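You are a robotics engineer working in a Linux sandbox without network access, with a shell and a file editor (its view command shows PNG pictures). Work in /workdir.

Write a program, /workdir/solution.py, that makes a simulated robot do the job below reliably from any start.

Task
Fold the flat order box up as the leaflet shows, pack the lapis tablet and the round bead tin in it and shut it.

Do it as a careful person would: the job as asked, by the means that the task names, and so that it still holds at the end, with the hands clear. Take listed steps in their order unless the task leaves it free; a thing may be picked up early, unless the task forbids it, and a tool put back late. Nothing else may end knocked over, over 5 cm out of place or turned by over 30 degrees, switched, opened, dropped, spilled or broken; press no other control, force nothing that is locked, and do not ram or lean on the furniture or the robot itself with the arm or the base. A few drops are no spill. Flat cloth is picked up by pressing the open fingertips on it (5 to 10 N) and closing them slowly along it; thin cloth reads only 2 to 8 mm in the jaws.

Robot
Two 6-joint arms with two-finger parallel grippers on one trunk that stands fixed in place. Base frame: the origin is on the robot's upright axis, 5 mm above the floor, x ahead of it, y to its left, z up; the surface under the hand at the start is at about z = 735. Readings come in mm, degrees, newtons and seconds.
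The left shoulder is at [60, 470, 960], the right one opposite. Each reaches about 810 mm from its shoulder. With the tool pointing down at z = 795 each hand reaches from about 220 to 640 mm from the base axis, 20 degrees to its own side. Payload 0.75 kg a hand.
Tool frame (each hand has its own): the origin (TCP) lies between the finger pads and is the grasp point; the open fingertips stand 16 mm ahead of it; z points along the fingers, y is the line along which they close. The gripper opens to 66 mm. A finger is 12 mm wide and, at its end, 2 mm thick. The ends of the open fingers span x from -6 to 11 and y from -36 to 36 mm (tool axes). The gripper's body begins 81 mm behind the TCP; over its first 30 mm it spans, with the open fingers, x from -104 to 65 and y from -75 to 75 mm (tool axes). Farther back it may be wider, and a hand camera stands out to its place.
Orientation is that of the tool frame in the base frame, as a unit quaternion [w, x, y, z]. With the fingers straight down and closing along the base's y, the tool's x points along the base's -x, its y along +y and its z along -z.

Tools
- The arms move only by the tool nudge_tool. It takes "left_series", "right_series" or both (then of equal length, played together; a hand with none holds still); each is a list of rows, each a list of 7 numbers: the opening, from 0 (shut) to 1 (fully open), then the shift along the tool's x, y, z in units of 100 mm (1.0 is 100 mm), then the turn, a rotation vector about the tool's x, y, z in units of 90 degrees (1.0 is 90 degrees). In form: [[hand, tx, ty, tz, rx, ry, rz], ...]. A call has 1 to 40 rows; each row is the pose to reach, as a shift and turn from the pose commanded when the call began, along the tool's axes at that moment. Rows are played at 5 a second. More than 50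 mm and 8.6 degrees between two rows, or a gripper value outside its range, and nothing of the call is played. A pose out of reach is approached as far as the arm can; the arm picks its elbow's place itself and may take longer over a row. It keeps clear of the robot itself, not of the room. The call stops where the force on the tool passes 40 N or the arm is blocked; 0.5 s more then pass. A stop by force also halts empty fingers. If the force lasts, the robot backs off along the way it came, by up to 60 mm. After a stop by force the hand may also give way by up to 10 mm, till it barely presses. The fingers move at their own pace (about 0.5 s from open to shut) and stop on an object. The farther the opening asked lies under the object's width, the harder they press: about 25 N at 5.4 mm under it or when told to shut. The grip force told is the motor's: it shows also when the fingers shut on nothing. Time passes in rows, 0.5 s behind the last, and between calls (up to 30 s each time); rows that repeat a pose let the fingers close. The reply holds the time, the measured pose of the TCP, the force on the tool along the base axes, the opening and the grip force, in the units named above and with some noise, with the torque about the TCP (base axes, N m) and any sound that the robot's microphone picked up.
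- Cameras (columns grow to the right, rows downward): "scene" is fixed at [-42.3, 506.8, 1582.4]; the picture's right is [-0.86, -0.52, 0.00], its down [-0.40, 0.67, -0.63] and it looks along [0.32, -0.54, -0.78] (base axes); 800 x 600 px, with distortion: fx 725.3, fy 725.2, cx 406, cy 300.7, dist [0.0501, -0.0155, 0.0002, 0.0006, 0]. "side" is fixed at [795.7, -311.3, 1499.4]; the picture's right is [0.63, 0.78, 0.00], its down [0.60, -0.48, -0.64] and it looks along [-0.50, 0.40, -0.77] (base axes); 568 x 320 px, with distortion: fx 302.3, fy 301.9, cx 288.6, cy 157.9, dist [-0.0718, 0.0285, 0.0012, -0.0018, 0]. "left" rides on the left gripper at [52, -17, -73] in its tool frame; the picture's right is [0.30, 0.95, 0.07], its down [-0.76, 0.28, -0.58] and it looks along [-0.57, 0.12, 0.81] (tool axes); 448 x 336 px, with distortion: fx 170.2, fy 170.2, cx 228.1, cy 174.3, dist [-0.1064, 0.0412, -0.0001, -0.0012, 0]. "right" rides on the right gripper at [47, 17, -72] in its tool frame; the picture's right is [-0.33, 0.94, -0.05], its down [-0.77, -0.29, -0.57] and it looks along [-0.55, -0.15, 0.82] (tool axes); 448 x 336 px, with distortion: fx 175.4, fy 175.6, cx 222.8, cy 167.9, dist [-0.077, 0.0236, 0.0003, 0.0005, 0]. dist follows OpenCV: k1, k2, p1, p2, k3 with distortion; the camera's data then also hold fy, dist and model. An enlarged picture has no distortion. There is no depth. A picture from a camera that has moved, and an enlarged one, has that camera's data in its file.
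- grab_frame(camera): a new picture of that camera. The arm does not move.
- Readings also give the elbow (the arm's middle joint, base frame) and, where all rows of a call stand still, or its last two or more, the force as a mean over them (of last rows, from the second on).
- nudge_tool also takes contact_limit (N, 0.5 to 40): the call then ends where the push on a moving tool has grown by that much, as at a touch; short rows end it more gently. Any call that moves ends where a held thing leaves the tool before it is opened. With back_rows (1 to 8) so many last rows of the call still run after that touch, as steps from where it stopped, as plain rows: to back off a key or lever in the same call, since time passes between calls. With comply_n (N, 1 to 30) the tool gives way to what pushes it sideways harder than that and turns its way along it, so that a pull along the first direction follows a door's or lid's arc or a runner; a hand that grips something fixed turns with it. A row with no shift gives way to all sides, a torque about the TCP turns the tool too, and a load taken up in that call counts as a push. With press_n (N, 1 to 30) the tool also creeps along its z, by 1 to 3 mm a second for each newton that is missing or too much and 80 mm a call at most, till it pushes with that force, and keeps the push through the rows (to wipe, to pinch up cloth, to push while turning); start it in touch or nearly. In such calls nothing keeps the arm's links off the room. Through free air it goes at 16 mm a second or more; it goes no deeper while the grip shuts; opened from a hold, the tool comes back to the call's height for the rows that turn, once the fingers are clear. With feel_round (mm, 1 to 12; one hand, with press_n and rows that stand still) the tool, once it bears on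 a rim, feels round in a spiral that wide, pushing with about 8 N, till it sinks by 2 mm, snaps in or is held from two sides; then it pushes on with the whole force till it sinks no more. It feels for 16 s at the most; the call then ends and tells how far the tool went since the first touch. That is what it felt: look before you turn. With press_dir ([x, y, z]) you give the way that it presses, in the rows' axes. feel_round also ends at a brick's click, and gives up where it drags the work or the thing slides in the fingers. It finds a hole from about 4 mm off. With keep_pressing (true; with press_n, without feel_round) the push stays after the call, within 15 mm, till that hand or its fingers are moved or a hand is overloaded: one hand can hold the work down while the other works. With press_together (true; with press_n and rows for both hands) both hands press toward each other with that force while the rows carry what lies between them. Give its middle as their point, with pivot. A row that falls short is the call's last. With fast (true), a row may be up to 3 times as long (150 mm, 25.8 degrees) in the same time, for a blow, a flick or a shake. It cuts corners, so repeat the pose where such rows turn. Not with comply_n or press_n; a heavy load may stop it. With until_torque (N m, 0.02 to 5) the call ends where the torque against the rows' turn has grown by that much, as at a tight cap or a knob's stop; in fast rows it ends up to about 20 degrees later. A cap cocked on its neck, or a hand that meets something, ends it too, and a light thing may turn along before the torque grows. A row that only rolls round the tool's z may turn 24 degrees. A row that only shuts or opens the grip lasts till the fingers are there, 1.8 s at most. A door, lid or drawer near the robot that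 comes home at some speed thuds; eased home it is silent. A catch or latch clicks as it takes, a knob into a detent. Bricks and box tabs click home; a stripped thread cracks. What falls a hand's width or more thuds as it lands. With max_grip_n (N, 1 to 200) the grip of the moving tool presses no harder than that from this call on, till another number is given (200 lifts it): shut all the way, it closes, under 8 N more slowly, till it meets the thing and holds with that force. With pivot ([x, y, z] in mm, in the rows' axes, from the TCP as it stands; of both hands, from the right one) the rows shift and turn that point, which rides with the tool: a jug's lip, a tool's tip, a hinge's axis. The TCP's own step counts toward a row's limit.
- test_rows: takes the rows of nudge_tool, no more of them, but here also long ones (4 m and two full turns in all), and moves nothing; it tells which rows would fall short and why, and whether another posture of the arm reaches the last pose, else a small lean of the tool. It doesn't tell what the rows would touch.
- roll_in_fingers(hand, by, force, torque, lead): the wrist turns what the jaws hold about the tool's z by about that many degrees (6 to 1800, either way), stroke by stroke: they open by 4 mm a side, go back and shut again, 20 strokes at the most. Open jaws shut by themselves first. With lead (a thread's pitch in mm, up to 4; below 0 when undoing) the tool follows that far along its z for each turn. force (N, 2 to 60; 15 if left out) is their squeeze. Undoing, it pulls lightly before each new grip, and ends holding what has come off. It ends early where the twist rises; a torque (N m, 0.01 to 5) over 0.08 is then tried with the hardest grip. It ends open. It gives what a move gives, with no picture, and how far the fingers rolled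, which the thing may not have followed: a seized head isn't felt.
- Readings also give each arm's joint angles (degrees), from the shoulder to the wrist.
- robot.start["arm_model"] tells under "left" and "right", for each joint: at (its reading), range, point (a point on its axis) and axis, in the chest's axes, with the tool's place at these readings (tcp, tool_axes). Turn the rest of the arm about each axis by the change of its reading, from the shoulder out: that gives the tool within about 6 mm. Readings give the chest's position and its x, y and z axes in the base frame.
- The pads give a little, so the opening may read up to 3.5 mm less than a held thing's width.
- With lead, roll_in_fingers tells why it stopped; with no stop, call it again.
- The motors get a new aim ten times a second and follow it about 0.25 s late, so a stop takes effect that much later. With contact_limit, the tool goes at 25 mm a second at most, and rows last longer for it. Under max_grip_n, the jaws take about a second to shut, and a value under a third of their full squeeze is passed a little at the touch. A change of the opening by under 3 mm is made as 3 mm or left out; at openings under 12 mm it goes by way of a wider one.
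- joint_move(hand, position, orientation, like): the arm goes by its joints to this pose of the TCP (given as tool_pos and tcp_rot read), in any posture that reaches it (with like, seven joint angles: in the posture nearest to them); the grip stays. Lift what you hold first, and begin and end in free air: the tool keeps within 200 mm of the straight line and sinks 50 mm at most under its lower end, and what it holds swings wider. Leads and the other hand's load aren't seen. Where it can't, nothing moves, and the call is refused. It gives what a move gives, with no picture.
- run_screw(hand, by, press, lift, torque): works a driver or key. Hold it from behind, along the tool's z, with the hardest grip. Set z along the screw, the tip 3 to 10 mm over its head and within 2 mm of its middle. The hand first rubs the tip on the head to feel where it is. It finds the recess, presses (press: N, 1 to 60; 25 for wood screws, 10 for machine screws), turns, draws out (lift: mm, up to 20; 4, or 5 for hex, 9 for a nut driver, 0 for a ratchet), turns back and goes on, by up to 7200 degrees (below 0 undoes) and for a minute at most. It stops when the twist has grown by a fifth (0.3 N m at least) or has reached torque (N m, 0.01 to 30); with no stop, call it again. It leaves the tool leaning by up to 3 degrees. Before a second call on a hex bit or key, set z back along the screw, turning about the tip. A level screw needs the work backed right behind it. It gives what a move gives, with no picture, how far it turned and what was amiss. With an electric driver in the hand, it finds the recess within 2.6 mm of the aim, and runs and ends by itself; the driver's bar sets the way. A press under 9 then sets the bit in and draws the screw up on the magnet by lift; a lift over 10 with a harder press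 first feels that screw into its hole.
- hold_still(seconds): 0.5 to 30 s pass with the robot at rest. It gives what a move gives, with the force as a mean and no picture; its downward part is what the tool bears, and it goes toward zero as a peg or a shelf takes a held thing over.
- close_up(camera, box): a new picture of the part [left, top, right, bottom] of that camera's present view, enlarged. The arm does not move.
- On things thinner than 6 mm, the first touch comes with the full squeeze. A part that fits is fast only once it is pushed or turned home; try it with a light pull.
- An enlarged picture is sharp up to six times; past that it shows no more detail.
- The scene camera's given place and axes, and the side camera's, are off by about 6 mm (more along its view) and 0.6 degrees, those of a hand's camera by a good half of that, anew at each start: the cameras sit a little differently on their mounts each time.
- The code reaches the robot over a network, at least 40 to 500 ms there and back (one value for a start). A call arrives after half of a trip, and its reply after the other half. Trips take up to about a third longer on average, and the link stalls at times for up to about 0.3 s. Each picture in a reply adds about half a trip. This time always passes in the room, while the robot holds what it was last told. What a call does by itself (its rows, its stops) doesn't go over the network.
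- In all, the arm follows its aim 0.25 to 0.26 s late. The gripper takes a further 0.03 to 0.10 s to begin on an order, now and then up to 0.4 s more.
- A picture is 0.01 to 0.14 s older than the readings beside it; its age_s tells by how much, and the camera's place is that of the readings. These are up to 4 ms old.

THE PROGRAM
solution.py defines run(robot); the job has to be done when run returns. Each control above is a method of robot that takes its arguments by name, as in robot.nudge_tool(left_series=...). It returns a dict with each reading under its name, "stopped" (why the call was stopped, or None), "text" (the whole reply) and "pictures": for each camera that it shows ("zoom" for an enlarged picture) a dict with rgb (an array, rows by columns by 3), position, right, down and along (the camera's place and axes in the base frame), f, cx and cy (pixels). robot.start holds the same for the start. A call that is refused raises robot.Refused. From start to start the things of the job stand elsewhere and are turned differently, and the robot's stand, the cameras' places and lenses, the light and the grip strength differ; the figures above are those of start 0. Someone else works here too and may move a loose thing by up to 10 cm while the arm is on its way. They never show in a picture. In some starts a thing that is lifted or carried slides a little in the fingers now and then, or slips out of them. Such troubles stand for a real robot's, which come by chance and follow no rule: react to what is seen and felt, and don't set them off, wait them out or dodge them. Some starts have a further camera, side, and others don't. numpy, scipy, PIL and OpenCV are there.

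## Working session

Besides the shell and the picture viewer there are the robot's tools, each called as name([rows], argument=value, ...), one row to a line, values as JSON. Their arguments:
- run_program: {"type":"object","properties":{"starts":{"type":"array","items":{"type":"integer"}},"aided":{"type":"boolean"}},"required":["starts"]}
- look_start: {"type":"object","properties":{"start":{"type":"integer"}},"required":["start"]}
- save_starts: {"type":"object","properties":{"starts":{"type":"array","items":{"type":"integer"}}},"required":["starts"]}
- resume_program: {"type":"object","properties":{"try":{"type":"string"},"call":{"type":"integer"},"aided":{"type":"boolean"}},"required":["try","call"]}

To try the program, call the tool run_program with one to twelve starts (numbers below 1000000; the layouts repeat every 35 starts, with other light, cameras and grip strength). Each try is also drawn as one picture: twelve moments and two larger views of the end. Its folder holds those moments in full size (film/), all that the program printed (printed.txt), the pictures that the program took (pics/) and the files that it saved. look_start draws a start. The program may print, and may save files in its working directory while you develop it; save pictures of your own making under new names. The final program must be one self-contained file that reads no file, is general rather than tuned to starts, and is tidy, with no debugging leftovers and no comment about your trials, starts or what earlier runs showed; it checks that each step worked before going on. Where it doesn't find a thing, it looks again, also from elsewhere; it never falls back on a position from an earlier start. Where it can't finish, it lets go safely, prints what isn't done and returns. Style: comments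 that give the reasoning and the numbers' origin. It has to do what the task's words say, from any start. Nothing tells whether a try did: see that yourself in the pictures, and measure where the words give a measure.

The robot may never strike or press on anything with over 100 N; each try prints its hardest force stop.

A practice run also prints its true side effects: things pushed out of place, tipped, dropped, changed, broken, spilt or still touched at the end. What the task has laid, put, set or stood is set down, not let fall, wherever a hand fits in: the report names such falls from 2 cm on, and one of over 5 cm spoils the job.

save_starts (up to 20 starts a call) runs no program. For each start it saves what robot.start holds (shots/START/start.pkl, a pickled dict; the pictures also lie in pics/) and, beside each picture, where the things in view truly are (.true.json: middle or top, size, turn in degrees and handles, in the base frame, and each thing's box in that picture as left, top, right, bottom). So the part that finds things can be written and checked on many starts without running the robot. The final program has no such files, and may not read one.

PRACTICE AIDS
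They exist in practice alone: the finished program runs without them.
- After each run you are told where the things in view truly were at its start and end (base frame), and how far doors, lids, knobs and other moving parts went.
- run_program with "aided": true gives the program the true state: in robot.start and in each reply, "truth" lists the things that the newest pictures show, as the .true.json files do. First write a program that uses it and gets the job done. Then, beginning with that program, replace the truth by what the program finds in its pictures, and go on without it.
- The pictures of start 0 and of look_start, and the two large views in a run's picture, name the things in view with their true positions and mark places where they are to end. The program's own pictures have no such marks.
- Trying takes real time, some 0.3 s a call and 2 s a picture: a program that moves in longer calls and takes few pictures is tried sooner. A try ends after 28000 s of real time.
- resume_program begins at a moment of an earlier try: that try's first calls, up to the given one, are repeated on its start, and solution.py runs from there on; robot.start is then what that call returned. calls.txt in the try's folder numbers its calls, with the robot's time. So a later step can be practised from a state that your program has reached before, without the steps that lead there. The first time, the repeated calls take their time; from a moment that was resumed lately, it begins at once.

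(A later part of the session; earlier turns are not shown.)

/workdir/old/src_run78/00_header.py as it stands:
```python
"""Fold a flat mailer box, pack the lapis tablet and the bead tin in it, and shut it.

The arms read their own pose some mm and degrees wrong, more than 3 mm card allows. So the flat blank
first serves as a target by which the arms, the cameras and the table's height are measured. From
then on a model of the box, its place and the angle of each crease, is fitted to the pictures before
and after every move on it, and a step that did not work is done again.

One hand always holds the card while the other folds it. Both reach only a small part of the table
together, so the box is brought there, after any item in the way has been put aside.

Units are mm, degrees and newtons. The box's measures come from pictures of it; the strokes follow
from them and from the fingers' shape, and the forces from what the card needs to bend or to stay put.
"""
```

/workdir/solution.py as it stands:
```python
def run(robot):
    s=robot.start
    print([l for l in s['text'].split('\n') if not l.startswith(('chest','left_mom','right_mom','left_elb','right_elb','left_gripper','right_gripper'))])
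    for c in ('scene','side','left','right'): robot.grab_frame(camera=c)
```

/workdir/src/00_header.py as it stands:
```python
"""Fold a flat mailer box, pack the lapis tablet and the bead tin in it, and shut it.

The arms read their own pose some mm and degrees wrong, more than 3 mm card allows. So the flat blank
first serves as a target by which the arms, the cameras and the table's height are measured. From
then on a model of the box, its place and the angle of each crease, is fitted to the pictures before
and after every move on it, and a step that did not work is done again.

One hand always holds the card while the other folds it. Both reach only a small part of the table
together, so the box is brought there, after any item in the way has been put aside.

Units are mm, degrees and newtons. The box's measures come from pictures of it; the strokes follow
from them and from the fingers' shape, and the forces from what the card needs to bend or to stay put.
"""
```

```bash
cd /workdir && ls && wc -l src/*.py && cat mk.sh fin.sh
```

```text
an.py
an2.py
c1.py
cal1.py
cal2.py
cal7.py
cal_start7.py
chk.sh
col.py
col2.py
col3.py
d.py
d_all.py
dry.py
e1.py
e2.py
e3.py
e4.py
e5.py
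e6.py
e7.py
e8.py
e9.py
ed.py
f.sh
fake.py
fin.sh
fl.py
gap.py
geo.py
joints.pkl
k.py
kin0.py
kin1.py
last.sh
lg.py
lib0.py
log.pkl
mk.sh
mkcal.py
mont.py
o.sh
old
out.txt
p1.py
p2.py
pics
pin.py
pl.py
probe.py
rec.pkl
rec.py
rect.py
rp.py
runs
sag.py
sag2.py
sh.py
shots
solution.py
src
st_back_wall_299.b64
st_back_wall_302.b64
st_back_wall_305.b64
st_back_wall_306.b64
st_back_wall_308.b64
st_back_wall_337.b64
st_back_wall_355.b64
st_back_wall_384.b64
st_far_back_ear_172.b64
st_far_back_ear_174.b64
st_far_back_ear_176.b64
st_far_back_ear_183.b64
st_far_back_ear_193.b64
st_far_back_ear_210.b64
st_far_back_ear_212.b64
st_far_front_ear_226.b64
st_far_front_ear_228.b64
st_far_front_ear_230.b64
st_far_front_ear_239.b64
st_far_front_ear_254.b64
st_far_front_ear_264.b64
st_far_front_ear_283.b64
st_far_side_76.b64
st_far_side_78.b64
st_far_side_84.b64
st_far_side_93.b64
st_far_wing_329.b64
st_far_wing_332.b64
st_far_wing_335.b64
st_far_wing_338.b64
st_far_wing_367.b64
st_far_wing_385.b64
st_far_wing_404.b64
st_far_wing_411.b64
st_flap_389.b64
st_flap_396.b64
st_flap_403.b64
st_flap_408.b64
st_flap_411.b64
st_flap_436.b64
st_flap_454.b64
st_flap_475.b64
st_flap_478.b64
st_front_wall_253.b64
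st_front_wall_255.b64
st_front_wall_257.b64
st_front_wall_262.b64
st_front_wall_281.b64
st_front_wall_291.b64
st_front_wall_310.b64
st_lid_463.b64
st_lid_484.b64
st_lid_487.b64
st_lid_491.b64
st_lid_494.b64
st_lid_511.b64
st_lid_529.b64
st_lid_549.b64
st_lid_563.b64
st_near_back_ear_145.b64
st_near_back_ear_147.b64
st_near_back_ear_149.b64
st_near_back_ear_152.b64
st_near_back_ear_170.b64
st_near_back_ear_183.b64
st_near_back_ear_185.b64
st_near_front_ear_199.b64
st_near_front_ear_201.b64
st_near_front_ear_203.b64
st_near_front_ear_214.b64
st_near_front_ear_216.b64
st_near_front_ear_237.b64
st_near_front_ear_243.b64
st_near_side_104.b64
st_near_side_106.b64
st_near_side_124.b64
st_near_side_133.b64
st_near_side_140.b64
st_near_side_155.b64
st_near_wing_356.b64
st_near_wing_365.b64
st_near_wing_366.b64
st_near_wing_372.b64
st_near_wing_375.b64
st_near_wing_407.b64
st_near_wing_425.b64
st_near_wing_433.b64
st_near_wing_438.b64
st_packing_412.b64
st_packing_423.b64
st_packing_430.b64
st_packing_435.b64
st_packing_442.b64
st_packing_463.b64
st_packing_481.b64
st_packing_502.b64
st_tablet_505.b64
st_tin_528.b64
start0
stiff.py
t1.py
t10.py
t11.py
t12.py
t13.py
t14.py
t15.py
t16.py
t17.py
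t2.py
t3.py
t4.py
t5.py
t6.py
t7.py
t8.py
t9.py
tf1.py
tf2.py
tf3.py
tmp
top.py
top2.py
top3.py
tr.py
tv1.py
w1.py
w2.py
w3.py
w4.py
w5.py
why.py
why2.py
wp.py
x1.py
    13 src/00_header.py
   144 src/10_geometry.py
    35 src/15_hand.py
   253 src/20_arm.py
   128 src/30_box.py
   362 src/35_vision.py
   115 src/37_eyes.py
   116 src/40_room.py
   373 src/50_bench.py
   447 src/60_work.py
   149 src/70_job.py
    41 src/dev.py
    97 src/dev2.py
    25 src/devhand.py
  2298 total
# mk.sh [cfg-python] [state-file]
cat src/[1-9]*.py src/dev.py src/dev2.py > solution.py
echo "CFG.update($1)" >> solution.py
if [ -n "$2" ]; then echo "CFG['state']='$(cat $2)'" >> solution.py; ls $2; fi
if [ -n "$3" ]; then cat $3 >> solution.py; fi
python3 - <<'P'
import glob,re
s=open('src/00_header.py').read()+'\n\n\n'.join(open(f).read().strip('\n') for f in sorted(glob.glob('src/[1-9]*.py')))+'\n'
open('solution.py','w').write(s)
P
```

```bash
cd /workdir && cat src/60_work.py
```

```text
# ---------------------------------------------------------------- the leaflet's steps


class Work:
    """One step of the job. `home` is where the box best stands for it (x, y, turn), by the arms'
    reach; `result` the creases it changes, which may fall `short` by so many degrees; `footing`
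    the points that need the table under them."""

    result, short, footing = {}, 8, []

    def __init__(self, bench):
        self.bench, self.left, self.right = bench, bench.left, bench.right
        self.arm = self.right

    def scenes(self, box):
        """What the hands need room for, with the box like this."""
        raise NotImplementedError

    def do(self):
        """Carry the step out, from whatever shape the box was last seen in."""
        raise NotImplementedError

    def check(self, *arms):
        """Look, also with these arms' cameras, whether the step is done."""
        self.bench.look(*arms, shapes=any_of({self.name: range(0, 111, 10)}))
        angle, = self.bench.measure(any_of({self.name: np.arange(-3, 120, 1.5)}), *arms)
        return angle > self.result[self.name] - self.short


class Fold(Work):
    """Stand up a side, a wing or the flap: the left hand pins the card, a finger of the right one
    rubs the edge up off the table, gets under it and pushes it over. Card keeps about 0.55 of a
    fold beyond the first 10 degrees, and 0.65 if it is held there for some seconds."""

    def __init__(self, bench, name, home, along, spots, peak, dwell, rest, brace=0, effort=1):
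        """The finger works `along` so far up the crease and the pin stands on one of the `spots`.
        Bent to `peak` for `dwell` seconds, the panel springs back to `rest`."""
        super().__init__(bench)
        self.name, self.home, self.result = name, home, {name: rest}
        self.along, self.peak, self.dwell, self.effort = along, peak, dwell, effort
        self.panel = panel = PANELS[name]
        self.length = (panel.outline @ panel.out[:2]).max() - panel.hinge @ panel.out
        self.footing = [self.point(self.length + 8, 0)[:2], spots[0]]
        self.scene = {self.right: [self.strokes(lean, tilt) for tilt in (15, 8) for lean in (27, 18, 10, 0)],
                      self.left: pins(self.left, spots, brace)}

    def point(self, out, up):
        return self.panel.hinge + self.along * abs(np.cross(Z, self.panel.out)) + out * self.panel.out + up * Z

    def strokes(self, lean, tilt):
        out, length = self.panel.out, self.length
        # Tilted outward, the outer finger's pad is a ramp for the card's edge.
        axes = about(np.cross(Z, out), tilt) @ slanted(self.right, lean, 0, 90 * out[1])

        def step(x, z, push=0, down=0, grip=OPEN):
            return at(self.point(x, z + 4.85 * sin(lean)), axes, grip, np.sign(axes[:, 1] @ out), -push * out - down * Z)

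        def arc(a, depth, push):
            """The fingertip `depth` below the edge of the panel at `a` degrees."""
            b = max(a, 70)
            return step(length * cos(a) + 1.5 * sin(a) - depth * cos(b), 1.5 + length * sin(a) - 1.5 * cos(a) - depth * sin(b),
                        push * sin(b), -push * cos(b), OPEN - a / 3)

        return dict(hover=[step(length + 7, 8)],
                    land=[step(length + 7, 3), step(length + 7, -1, 0, 4), step(length - 2, -1, 3, 4), step(length, 0, 20, 4)],
                    rub=[step(np.sqrt(length ** 2 - up ** 2), up, 20) for up in (7.5, 15, 22.5)],
                    leave=[step(length + 3, 16), step(length + 10, 10)],
                    under=[step(length + 6, 1), step(length - 2, 1), step(length - 2, 1, 8), arc(20, 10, 8), arc(35, 13, 8)],
                    over=[arc(a, 12, 12) for a in np.linspace(50, self.peak, 7)],
                    back=[arc(a, 10, 0) for a in np.linspace(self.peak, self.peak / 2, 4)] + [step(length / 2, 65, 0, 0, 50)])

    def scenes(self, box):
        return [self.scene]

    def do(self):
        bench, arm, name = self.bench, self.arm, self.name
        way, pin = bench.ways(self.scene)
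        bench.pin(self.left, pin)
        if self.panel.parent == "lid":
            bench.expect({"floor": bench.box.angles["back wall"], "lid": 0})
        bench.approach(arm, *way["hover"])
        if bench.box.angles[name] < 20:
            effort, self.effort = self.effort, .85 * self.effort    # gentler next time, if this stops a hand
            bench.go(arm, [step._replace(push=effort * step.push) for step in way["land"] + way["rub"]], 15)
            self.effort = 1.15 * effort                             # harder, if it has not done
            bench.go(arm, way["leave"])
        bench.expect(self.result)
        bench.go(arm, way["under"], 30)
        bench.go(arm, way["over"], rest=5 * self.dwell)
        bench.go(arm, way["back"], 80)


class Ear(Work):
    """Turn an ear in. One finger sweeps it inside, the other follows from outside, and the jaws
    squeeze it back against its side, from where it springs to about a right angle."""

    home, short = (415, 10, 0), 12

    def __init__(self, bench, k, end, squeeze, dwell, rest):
        super().__init__(bench)
        self.name, self.k, self.squeeze, self.dwell = f"{SIDES[k]} {end} ear", k, squeeze, dwell
        self.result = {self.name: rest}
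        self.arm, self.holder = (self.left, self.right) if end == "front" else (self.right, self.left)
        self.pins = pins(self.holder, [(0, -self.arm.side * y) for y in (38, 15)])

    def strokes(self, side, lean, tilt):
        k, e = self.k, self.arm.side

        def step(a, z, grip, finger):
            hinge = SIDE_X + 24 * cos(side)
            return at([k * (hinge - 38 * sin(a)), e * (EAR_Y + 3 + 38 * cos(a)), z], slanted(self.arm, lean, k * tilt),
                      grip, finger * k * e)

        return dict(hover=[step(-25, 16, 45, 1)],
                    sweep=[step(a, 16, 45, 1) for a in range(0, 81, 20)],
                    change=[step(50, 16, 45, 1), step(20, 16, 45, 1), step(20, 60, 45, 1), step(10, 60, 20, -1), step(10, 30, 20, -1)],
                    follow=[step(a, 30, 38 * sin(a) + np.interp(a, (90, 130), (14, 2)), -1) for a in range(30, 136, 15)],
                    squeeze=[step(180, 30, self.squeeze, 1)] * (1 + 5 * self.dwell),
                    back=[step(180, 30, 32, 1), step(180, 65, 32, 1)])

    def scenes(self, box):
        side = box.angles[SIDES[self.k] + " side"]
        return [{self.arm: [self.strokes(side, lean, tilt) for tilt in (4, 0) for lean in (20, 12, 28)], self.holder: self.pins}]

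    def do(self):
        bench, arm = self.bench, self.arm
        way, pin = bench.ways(*self.scenes(bench.box))
        bench.pin(self.holder, pin)
        hover, *strokes = way.values()
        bench.approach(arm, *hover)
        bench.expect(self.result)
        for stroke in strokes:
            bench.go(arm, stroke)


class Front(Work):
    """Raise the front wall, roll the inner wall over the ears and press its tabs into their slots."""

    name, home, footing = "front wall", Ear.home, [(45, 165)]
    result = {"front wall": 90, "wall top": 80, "inner wall": 100, **{f"{side} {part}": 90 for side in SIDES.values() for part in ("side", "front ear")}}
    sprung = {"front wall": 52, "wall top": 52, "inner wall": 50}       # rolled, but not held by the tabs

    def strokes(self):
        """The lower finger stands the wall up. The upper one then follows the inner wall's edge round
        its two creases, while the lower one backs the outer wall, whose face is at y = 79."""
        def step(y, z, lean, grip, finger, push=(0, 0)):
            return at([45, y, z], aim([0, -sin(lean), -cos(lean)], Y), grip, finger, [0, -push[0], -push[1]])

        def arc(a, r, grip=60, finger=1):
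            return step(FRONT_Y + r * cos(a), 2 + r * sin(a), 45, grip, finger)

        def astride(y, z, lean, push=(0, 0)):
            return step(y, z, lean, (79 - y) / cos(lean), -1, push)

        return dict(
            hover=[arc(1, 114)], under=[arc(0, 86)],
            lift=[arc(20, 65), arc(50, 44), arc(75, 38), arc(90, 38)],
            change=[arc(60, 40), arc(30, 60), arc(30, 125), arc(25, 100, 0, -1)],
            stand=[arc(a, 84, 0, -1) for a in (40, 60, 75)] + [astride(78, 88, 45, (3, 0))],
            roll=[astride(64, 86, 41, (4, 2)), astride(49, 78, 35, (3, 3)), astride(39, 66, 28, (0, 4)), astride(34, 52, 22, (0, 4))],
            down=[astride(34, 38, 12, (0, 4)), astride(34, 24, 0, (0, 5)), astride(35, 7, 0, (0, 4))],
            nip=[astride(63, 6, 0)], free=[step(96, 9, 0, OPEN, 1)],
            rise=[step(100, 36, 15, OPEN, 1), step(98, 38, 32, OPEN, 1)], beyond=[step(122, 26, 48, OPEN, 1)],
            again=[step(80, 38, 32, OPEN, 1), astride(38, 64, 30)],
            wipe=[astride(37, 41, 14, (0, 2)), astride(43, 27, 3, (0, 3)), astride(52, 16, 0, (0, 3))],
            pinch=[astride(63, 16, 0), step(73, 16, 0, 7, 0)],
            back=[step(96, 16, 0, OPEN, 1)])

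    def scenes(self, box):
        way = self.strokes()
        presses = [dict(hover=[at([-90, 40, 75], axes, 0)], press=[at([-62, 70.5, 61], axes, 0), at([-62, 70.5, 52], axes, 0)])
                   for lean in (10, 15, 20) for tilt in (-12, -18) for axes in [slanted(self.right, lean, tilt)]]
        return [{self.left: [way]}, {self.right: [dict(hover=[side_pinch(self.right, box, 1, -25, 35)])]},
                {self.right: presses, self.left: [dict(pinch=way["pinch"] + way["back"])]}]

    def do(self):
        bench, left, right = self.bench, self.left, self.right
        (way,), (hold,), (ridge, _) = map(bench.ways, self.scenes(bench.box))

        def follow(*strokes):
            for stroke, speed in strokes:
                bench.go(left, way[stroke], speed, 2 * (stroke in ("nip", "free", "pinch", "back")))

        angles = bench.box.angles
        rolled = angles["front wall"] >= 20 and angles["wall top"] + angles["inner wall"] > 45
        if angles["front wall"] < 20:
            slip_under(bench, left, way, *hold["hover"], 20)
            follow(("lift", 60), ("change", 100))
        else:
            hold_down(bench, right, *hold["hover"])
            bench.approach(left, way["beyond" if rolled else "change"][-1])
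        bench.expect({"front wall": 50})
        if not rolled:
            follow(("stand", 60), ("roll", 60), ("down", 60), ("nip", 20), ("free", 60), ("rise", 80))
        bench.expect(self.sprung)
        # The tabs clear the floor only while the wall's top slopes up, which it does the more the
        # oftener the inner crease has been bent. If they jam, the jaws stay 15 mm or more apart.
        for left_over in reversed(range(4)):
            follow(("again", 80), ("wipe", 50), ("pinch", 15))
            if left.width < 13 or not left_over:
                break
            follow(("back", 60), ("rise", 80))
        bench.grip(right, 30)
        bench.expect(self.result)
        bench.approach(right, *ridge["hover"])
        bench.go(right, ridge["press"], 50)
        for force in (25, 40, 50, 50, 55):      # 15 to 33 N on the ridge, no more than it takes to click
            bench.go(right, [ridge["press"][-1]._replace(push=-force * Z)], 40, 5)
            if bench.arms.clicks:
                break
        if bench.arms.clicks:       # free of the pinch, the tabs go fully home
            bench.grip(left, 40)
            bench.go(right, [ridge["press"][-1]._replace(push=-max(force, 48) * Z)], 40, 10)
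        bench.go(right, ridge["press"][::-1] + ridge["hover"])
        bench.park(right)
        follow(("back", 60))
        bench.park(left)

    def check(self, *arms):
        bench = self.bench
        if bench.box.angles["inner wall"] > 75 and not bench.arms.clicks:
            bench.expect(self.sprung)
        bench.look(*arms, shapes=any_of({"front wall": range(0, 101, 10), "wall top": (0, 52, 80), "inner wall": (0, 50, 100)}))
        latched = bench.arms.clicks and bench.box.angles["front wall"] > 75
        bench.expect(self.result if latched else {})
        return latched


def hold_down(bench, arm, pinch):
    """Hold the box by a side."""
    bench.approach(arm, pinch)
    bench.grip(arm, 0)
    bench.go(arm, [Step(pinch.pose, 0, -30 * Z)])


def slip_under(bench, arm, way, pinch, height):
    """Put a fingertip under a flat panel while the other hand raises the box by a side. That hand
    then goes on holding the box down."""
    other = bench.arms.other(arm)
    bench.approach(other, pinch)
    bench.grip(other, 0)
    bench.approach(arm, *way["hover"])
    held = Step(inv(bench.box.frame) @ other.goal, 0)
    bench.go(other, [above(held, height)])
    bench.go(arm, way["under"], 40)
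    bench.go(other, [held, held._replace(push=-30 * Z)])


def behind(x, a, r, lean=45, grip=OPEN):
    """A step for the right hand's lower finger, on an arc about the back wall's crease."""
    return at([x, BACK_Y - r * cos(a), 2 + r * sin(a)], aim([0, sin(lean), -cos(lean)], Y), grip, -1)


def rising(x, length):
    """Raise the lid from under its edge, `length` from the crease. It sags, so the finger goes deeper."""
    return [behind(x, a, length - depth, lean) for a, depth, lean in
            ((15, 14, 55), (30, 14, 60), (45, 20, 60), (60, 28, 58), (75, 32, 54), (90, 34, 50))]


class Back(Work):
    """Crease the back wall by raising it, then lay it down again: the wings and the flap can only
    be folded with the lid on the table."""

    name, home, footing = "back wall", (405, 112, 0), [(0, -300)]
    result, creased = {"back wall": 9, "lid": 0}, 0

    def scenes(self, box):
        def arc(*place):
            return behind(0, *place)

        way = dict(hover=[arc(.5, 243)], under=[arc(0, 218)], lift=rising(0, 230),
                   change=[arc(70, 200), arc(50, 208), arc(32, 220), arc(30, 290, 40), arc(45, 280, 30, 0),
                           arc(60, 262, 25, 0), arc(70, 245, 20, 0), arc(70, 200, 15, 0)],
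                   lay=[arc(a, 170, 15, 0) for a in (60, 45, 30, 15, 1)], back=[arc(25, 170, 15, 0)])
        # Leaning less, the left hand would be in the lid's way.
        return [{self.right: [way]}, {self.left: [dict(hover=[side_pinch(self.left, box, k, -15, 37)]) for k in SIDES]}]

    def do(self):
        bench, arm = self.bench, self.right
        (way,), (hold,) = map(bench.ways, self.scenes(bench.box))
        if bench.box.angles[self.name] < 20:
            slip_under(bench, arm, way, *hold["hover"], 38)
            bench.expect({self.name: 32})
            bench.go(arm, way["lift"], 100)
            bench.go(arm, way["change"], 150)
        else:
            hold_down(bench, self.left, *hold["hover"])
            bench.approach(arm, way["change"][-1])
        # If it looks as though the lid's crease has bent instead, a second stroke makes sure.
        wall, lid = bench.measure(any_of({self.name: range(2, 70, 6), "lid": (0, 35)}), arm)
        self.creased += 1 if wall > 19 else .5 * (lid > 0)
        bench.go(arm, way["lay"], 80, 2)
        bench.go(arm, way["back"], 100)
        bench.grip(self.left, 30)
        bench.expect(self.result)

    def check(self, *arms):
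        self.bench.look(*arms, shapes=any_of({self.name: range(2, 70, 7)}))
        return self.creased >= 1 and self.bench.box.angles[self.name] < 20


def on_lid(a, x, depth, along):
    """A point told from the lid's crease, with the lid `a` degrees past upright."""
    return [x, BACK_Y + along * sin(a) + depth * cos(a), WALL + CARD / 2 + along * cos(a) - depth * sin(a)]


class Shut(Work):
    """Close the lid. Nothing latches it: it stays down by the wings, which spring out against the
    sides. So both hands squeeze them in well before they reach the sides' edges, at 38 degrees.
    They bear on the wings' edges; on their slanted faces they would only push the lid away."""

    name, home = "lid", (372, 82, 16)
    turned = (45, 60, 76, 92)       # the wings' angles on the way in; the push adds 8 degrees

    def right_strokes(self, steepest):
        def astride(a, wing, out=0, along=97, push=0):
            """One fingertip on the lid, the other finger across the near wing's edge. As the wing
            turns, the hand rolls about that finger's border, so that the edge need not slide."""
            x, depth = WING_X + 40 * cos(wing) + 3 + out, 45 * sin(wing)
            border = 22 + a / 5     # its slope against the lid
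            roll = about([0, sin(a - border), cos(a - border)], -np.degrees(np.arcsin((depth + 2) / OPEN / cos(border))))
            axes = roll @ slanted(self.right, max(45 - a, np.interp(wing, (0, 90), (27, steepest))))
            return at(on_lid(a, -x, depth, along), axes, OPEN, 1, push * (cos(a) * Y - sin(a) * Z))

        def level(a, push=0):
            return astride(a, -2, -50, 112, push)

        # A finger that slides up the lid while it presses shoves the box, so it eases off for that.
        return dict(hover=[behind(-55, 2, 205)], under=[behind(-55, 2, 178)], lift=rising(-55, 191),
                    lean=[astride(3, 0, 12, 112), astride(20, 8, -12), astride(42, 8, -12, 101)],
                    ready=[astride(18, 8, -5), astride(18, 28, 5)], squeeze=[astride(18, wing) for wing in self.turned],
                    enter=[astride(a, 92, push=6) for a in (36, 52)],
                    free=[astride(54, 92, 18, push=6), astride(53, 12, -16, 77)],
                    ease=[level(54)], poise=[level(63, 4)], tuck=[level(72, 6), level(80, 6)],
                    press=[level(91, 6)], back=[level(80), level(65)])

    def left_strokes(self):
        def on_wing(a, wing, out=0):
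            """The flank of the shut fingers across the far wing's edge, overhanging it by 10 degrees."""
            axes = about([0, sin(18), cos(18)], 10) @ about([0, 1, -1], 23) @ slanted(self.left, 45)
            return at(on_lid(a, WING_X + 40 * cos(wing) + 5 + out, 40 * sin(wing) - 10 + a / 10, 80), axes, 0)

        def before(x, y, z, lean=35, push=0):
            return at([x, y, z], slanted(self.left, lean, 6), 0, 0, -push * Z)

        around = [before(40, 100, 70, 40), before(118, 90, 80, 45)]
        return dict(hover=[before(0, 73, 63)], press=[before(0, 73, 54), before(0, 73, 54, push=25)],
                    change=[before(0, 73, 54), before(10, 95, 68), *around, on_wing(42, 45, 15)],
                    ready=[on_wing(18, 45, 12)] * 2, squeeze=[on_wing(18, wing) for wing in self.turned],
                    enter=[on_wing(a, 92) for a in (36, 52)], free=[on_wing(54, 92, out) for out in (25, 45)],
                    away=around[::-1], horn=[before(40, 74, 64), before(40, 63, 57)], back=[before(40, 80, 64), around[0]])

    def scenes(self, box):
        return [{self.right: [self.right_strokes(steepest) for steepest in (10, 18)]}, {self.left: [self.left_strokes()]}]

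    def squeeze(self, push, guide, force):
        """Bring the lid down to where the sides hold the wings; says whether both went in."""
        bench, left, right = self.bench, self.left, self.right
        for stroke, shares in (("ready", (0, 0)), ("squeeze", (0, .4, .75, 1)), ("enter", (1, 1)), ("free", (0, 0))):
            bench.together({arm: [step._replace(push=step.push - arm.side * share * force * X) for step, share in zip(way[stroke], shares)]
                            for arm, way in ((left, guide), (right, push))}, 35)
        bench.expect({"back wall": 88, "lid": 57, "near wing": 88, "far wing": 88})
        bench.look(left, right, shapes=any_of({"lid": (45, 51, 57), "near wing": (40, 88), "far wing": (40, 88)}))
        return bench.measure(any_of({"near wing": (40, 88), "far wing": (40, 88)}), left, right) == [88, 88]

    def bear_down(self, stroke):
        """The wings' friction holds the soft arm back: push on until the fingertip has arrived."""
        right, last = self.right, stroke[-1]
        self.bench.go(right, stroke, 35)
        for _ in range(4):
            short = unit(right.push) @ (right.goal - right.tip)[:3, 3]
            if short < 3.5:
                break
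            last = last._replace(push=last.push + min(short / 2, 4) * unit(last.push))
            self.bench.go(right, [last])

    def do(self):
        bench, left, right = self.bench, self.left, self.right
        (push,), (guide,) = map(bench.ways, self.scenes(bench.box))
        if bench.box.angles["flap"] < 70:
            raise Trouble("the flap has gone outside the front wall")
        if bench.box.angles["lid"] < 45:
            bench.pin(left, guide)
            bench.approach(right, *push["hover"])
            bench.expect({"back wall": 55, "lid": 30})
            for stroke, speed in (("under", 40), ("lift", 90), ("lean", 85)):
                bench.go(right, push[stroke], speed)
            bench.go(left, guide["change"], 100)
            if not any(self.squeeze(push, guide, force) for force in (8, 13)):
                raise Trouble("the wings do not go in")
            bench.go(right, push["ease"])
            bench.go(left, guide["away"], 90)
        else:
            bench.approach(right, *push["ease"])
            bench.approach(left, guide["away"][-1])
        if bench.box.angles["lid"] < 62:
            self.bear_down(push["poise"])
            bench.expect({"lid": 66})
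            bench.look(left, right)
        bench.go(left, guide["horn"])
        self.bear_down(push["tuck"])
        bench.go(left, guide["back"])
        self.bear_down(push["press"])
        bench.go(right, push["press"], rest=25)
        bench.go(right, push["back"])
        bench.expect({"back wall": 90, "lid": 90, "flap": 88})
        bench.park(right)

    def check(self, *arms):
        sprung = any_of({"back wall": range(10, 85, 9), "lid": range(0, 40, 9), "near wing": [50], "far wing": [52], "flap": [88]})
        caught = {"back wall": [89], "near wing": [88], "far wing": [88]}
        self.bench.overlook()
        self.bench.look(self.left, self.right, shapes=sprung + any_of({**caught, "lid": range(48, 91, 3), "flap": [88]})
                        + any_of({**caught, "lid": (84, 90), "flap": range(-70, 70, 25)}))
        back, lid, flap = (self.bench.box.angles[name] for name in ("back wall", "lid", "flap"))
        return back > 83 and back + lid > 174 and flap > 70


class Pack(Work):
    """Lay both items on the floor of the box, at the place where it will be shut."""

    name, home = "packing", Shut.home
    # Side by side, 13 mm apart, and 12 mm or more from where the wings and the flap come down.
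    seats = {"tablet": pose([-28, -5, CARD], rz(90)), "tin": pose([36, -5, CARD])}

    def scenes(self, box):
        """Those of shutting, where the hands must also reach a box that has been turned a little."""
        return [{arm: [dict(way, turned=[placed(pose(axes=rz(-6)), step) for step in way["ready"]]) for way in ways]}
                for scene in Shut(self.bench).scenes(box) for arm, ways in scene.items()]

    def packed(self, name):
        item = self.bench.items[name] or self.bench.seek(name)
        return abs(between(self.bench.box.frame, item.frame)[:2]).max() < 60

    def do(self):
        for name, seat in self.seats.items():
            if not self.packed(name):
                self.bench.look()
                self.bench.carry(name, [self.bench.box.frame @ seat @ pose(axes=rz(turn)) for turn in (0, 180)])

    def check(self, *arms):
        for name, seat in self.seats.items():
            if self.packed(name):
                self.bench.spot_near(name, apply(self.bench.box.frame, seat[:3, 3]))
        return all(map(self.packed, self.seats))
```

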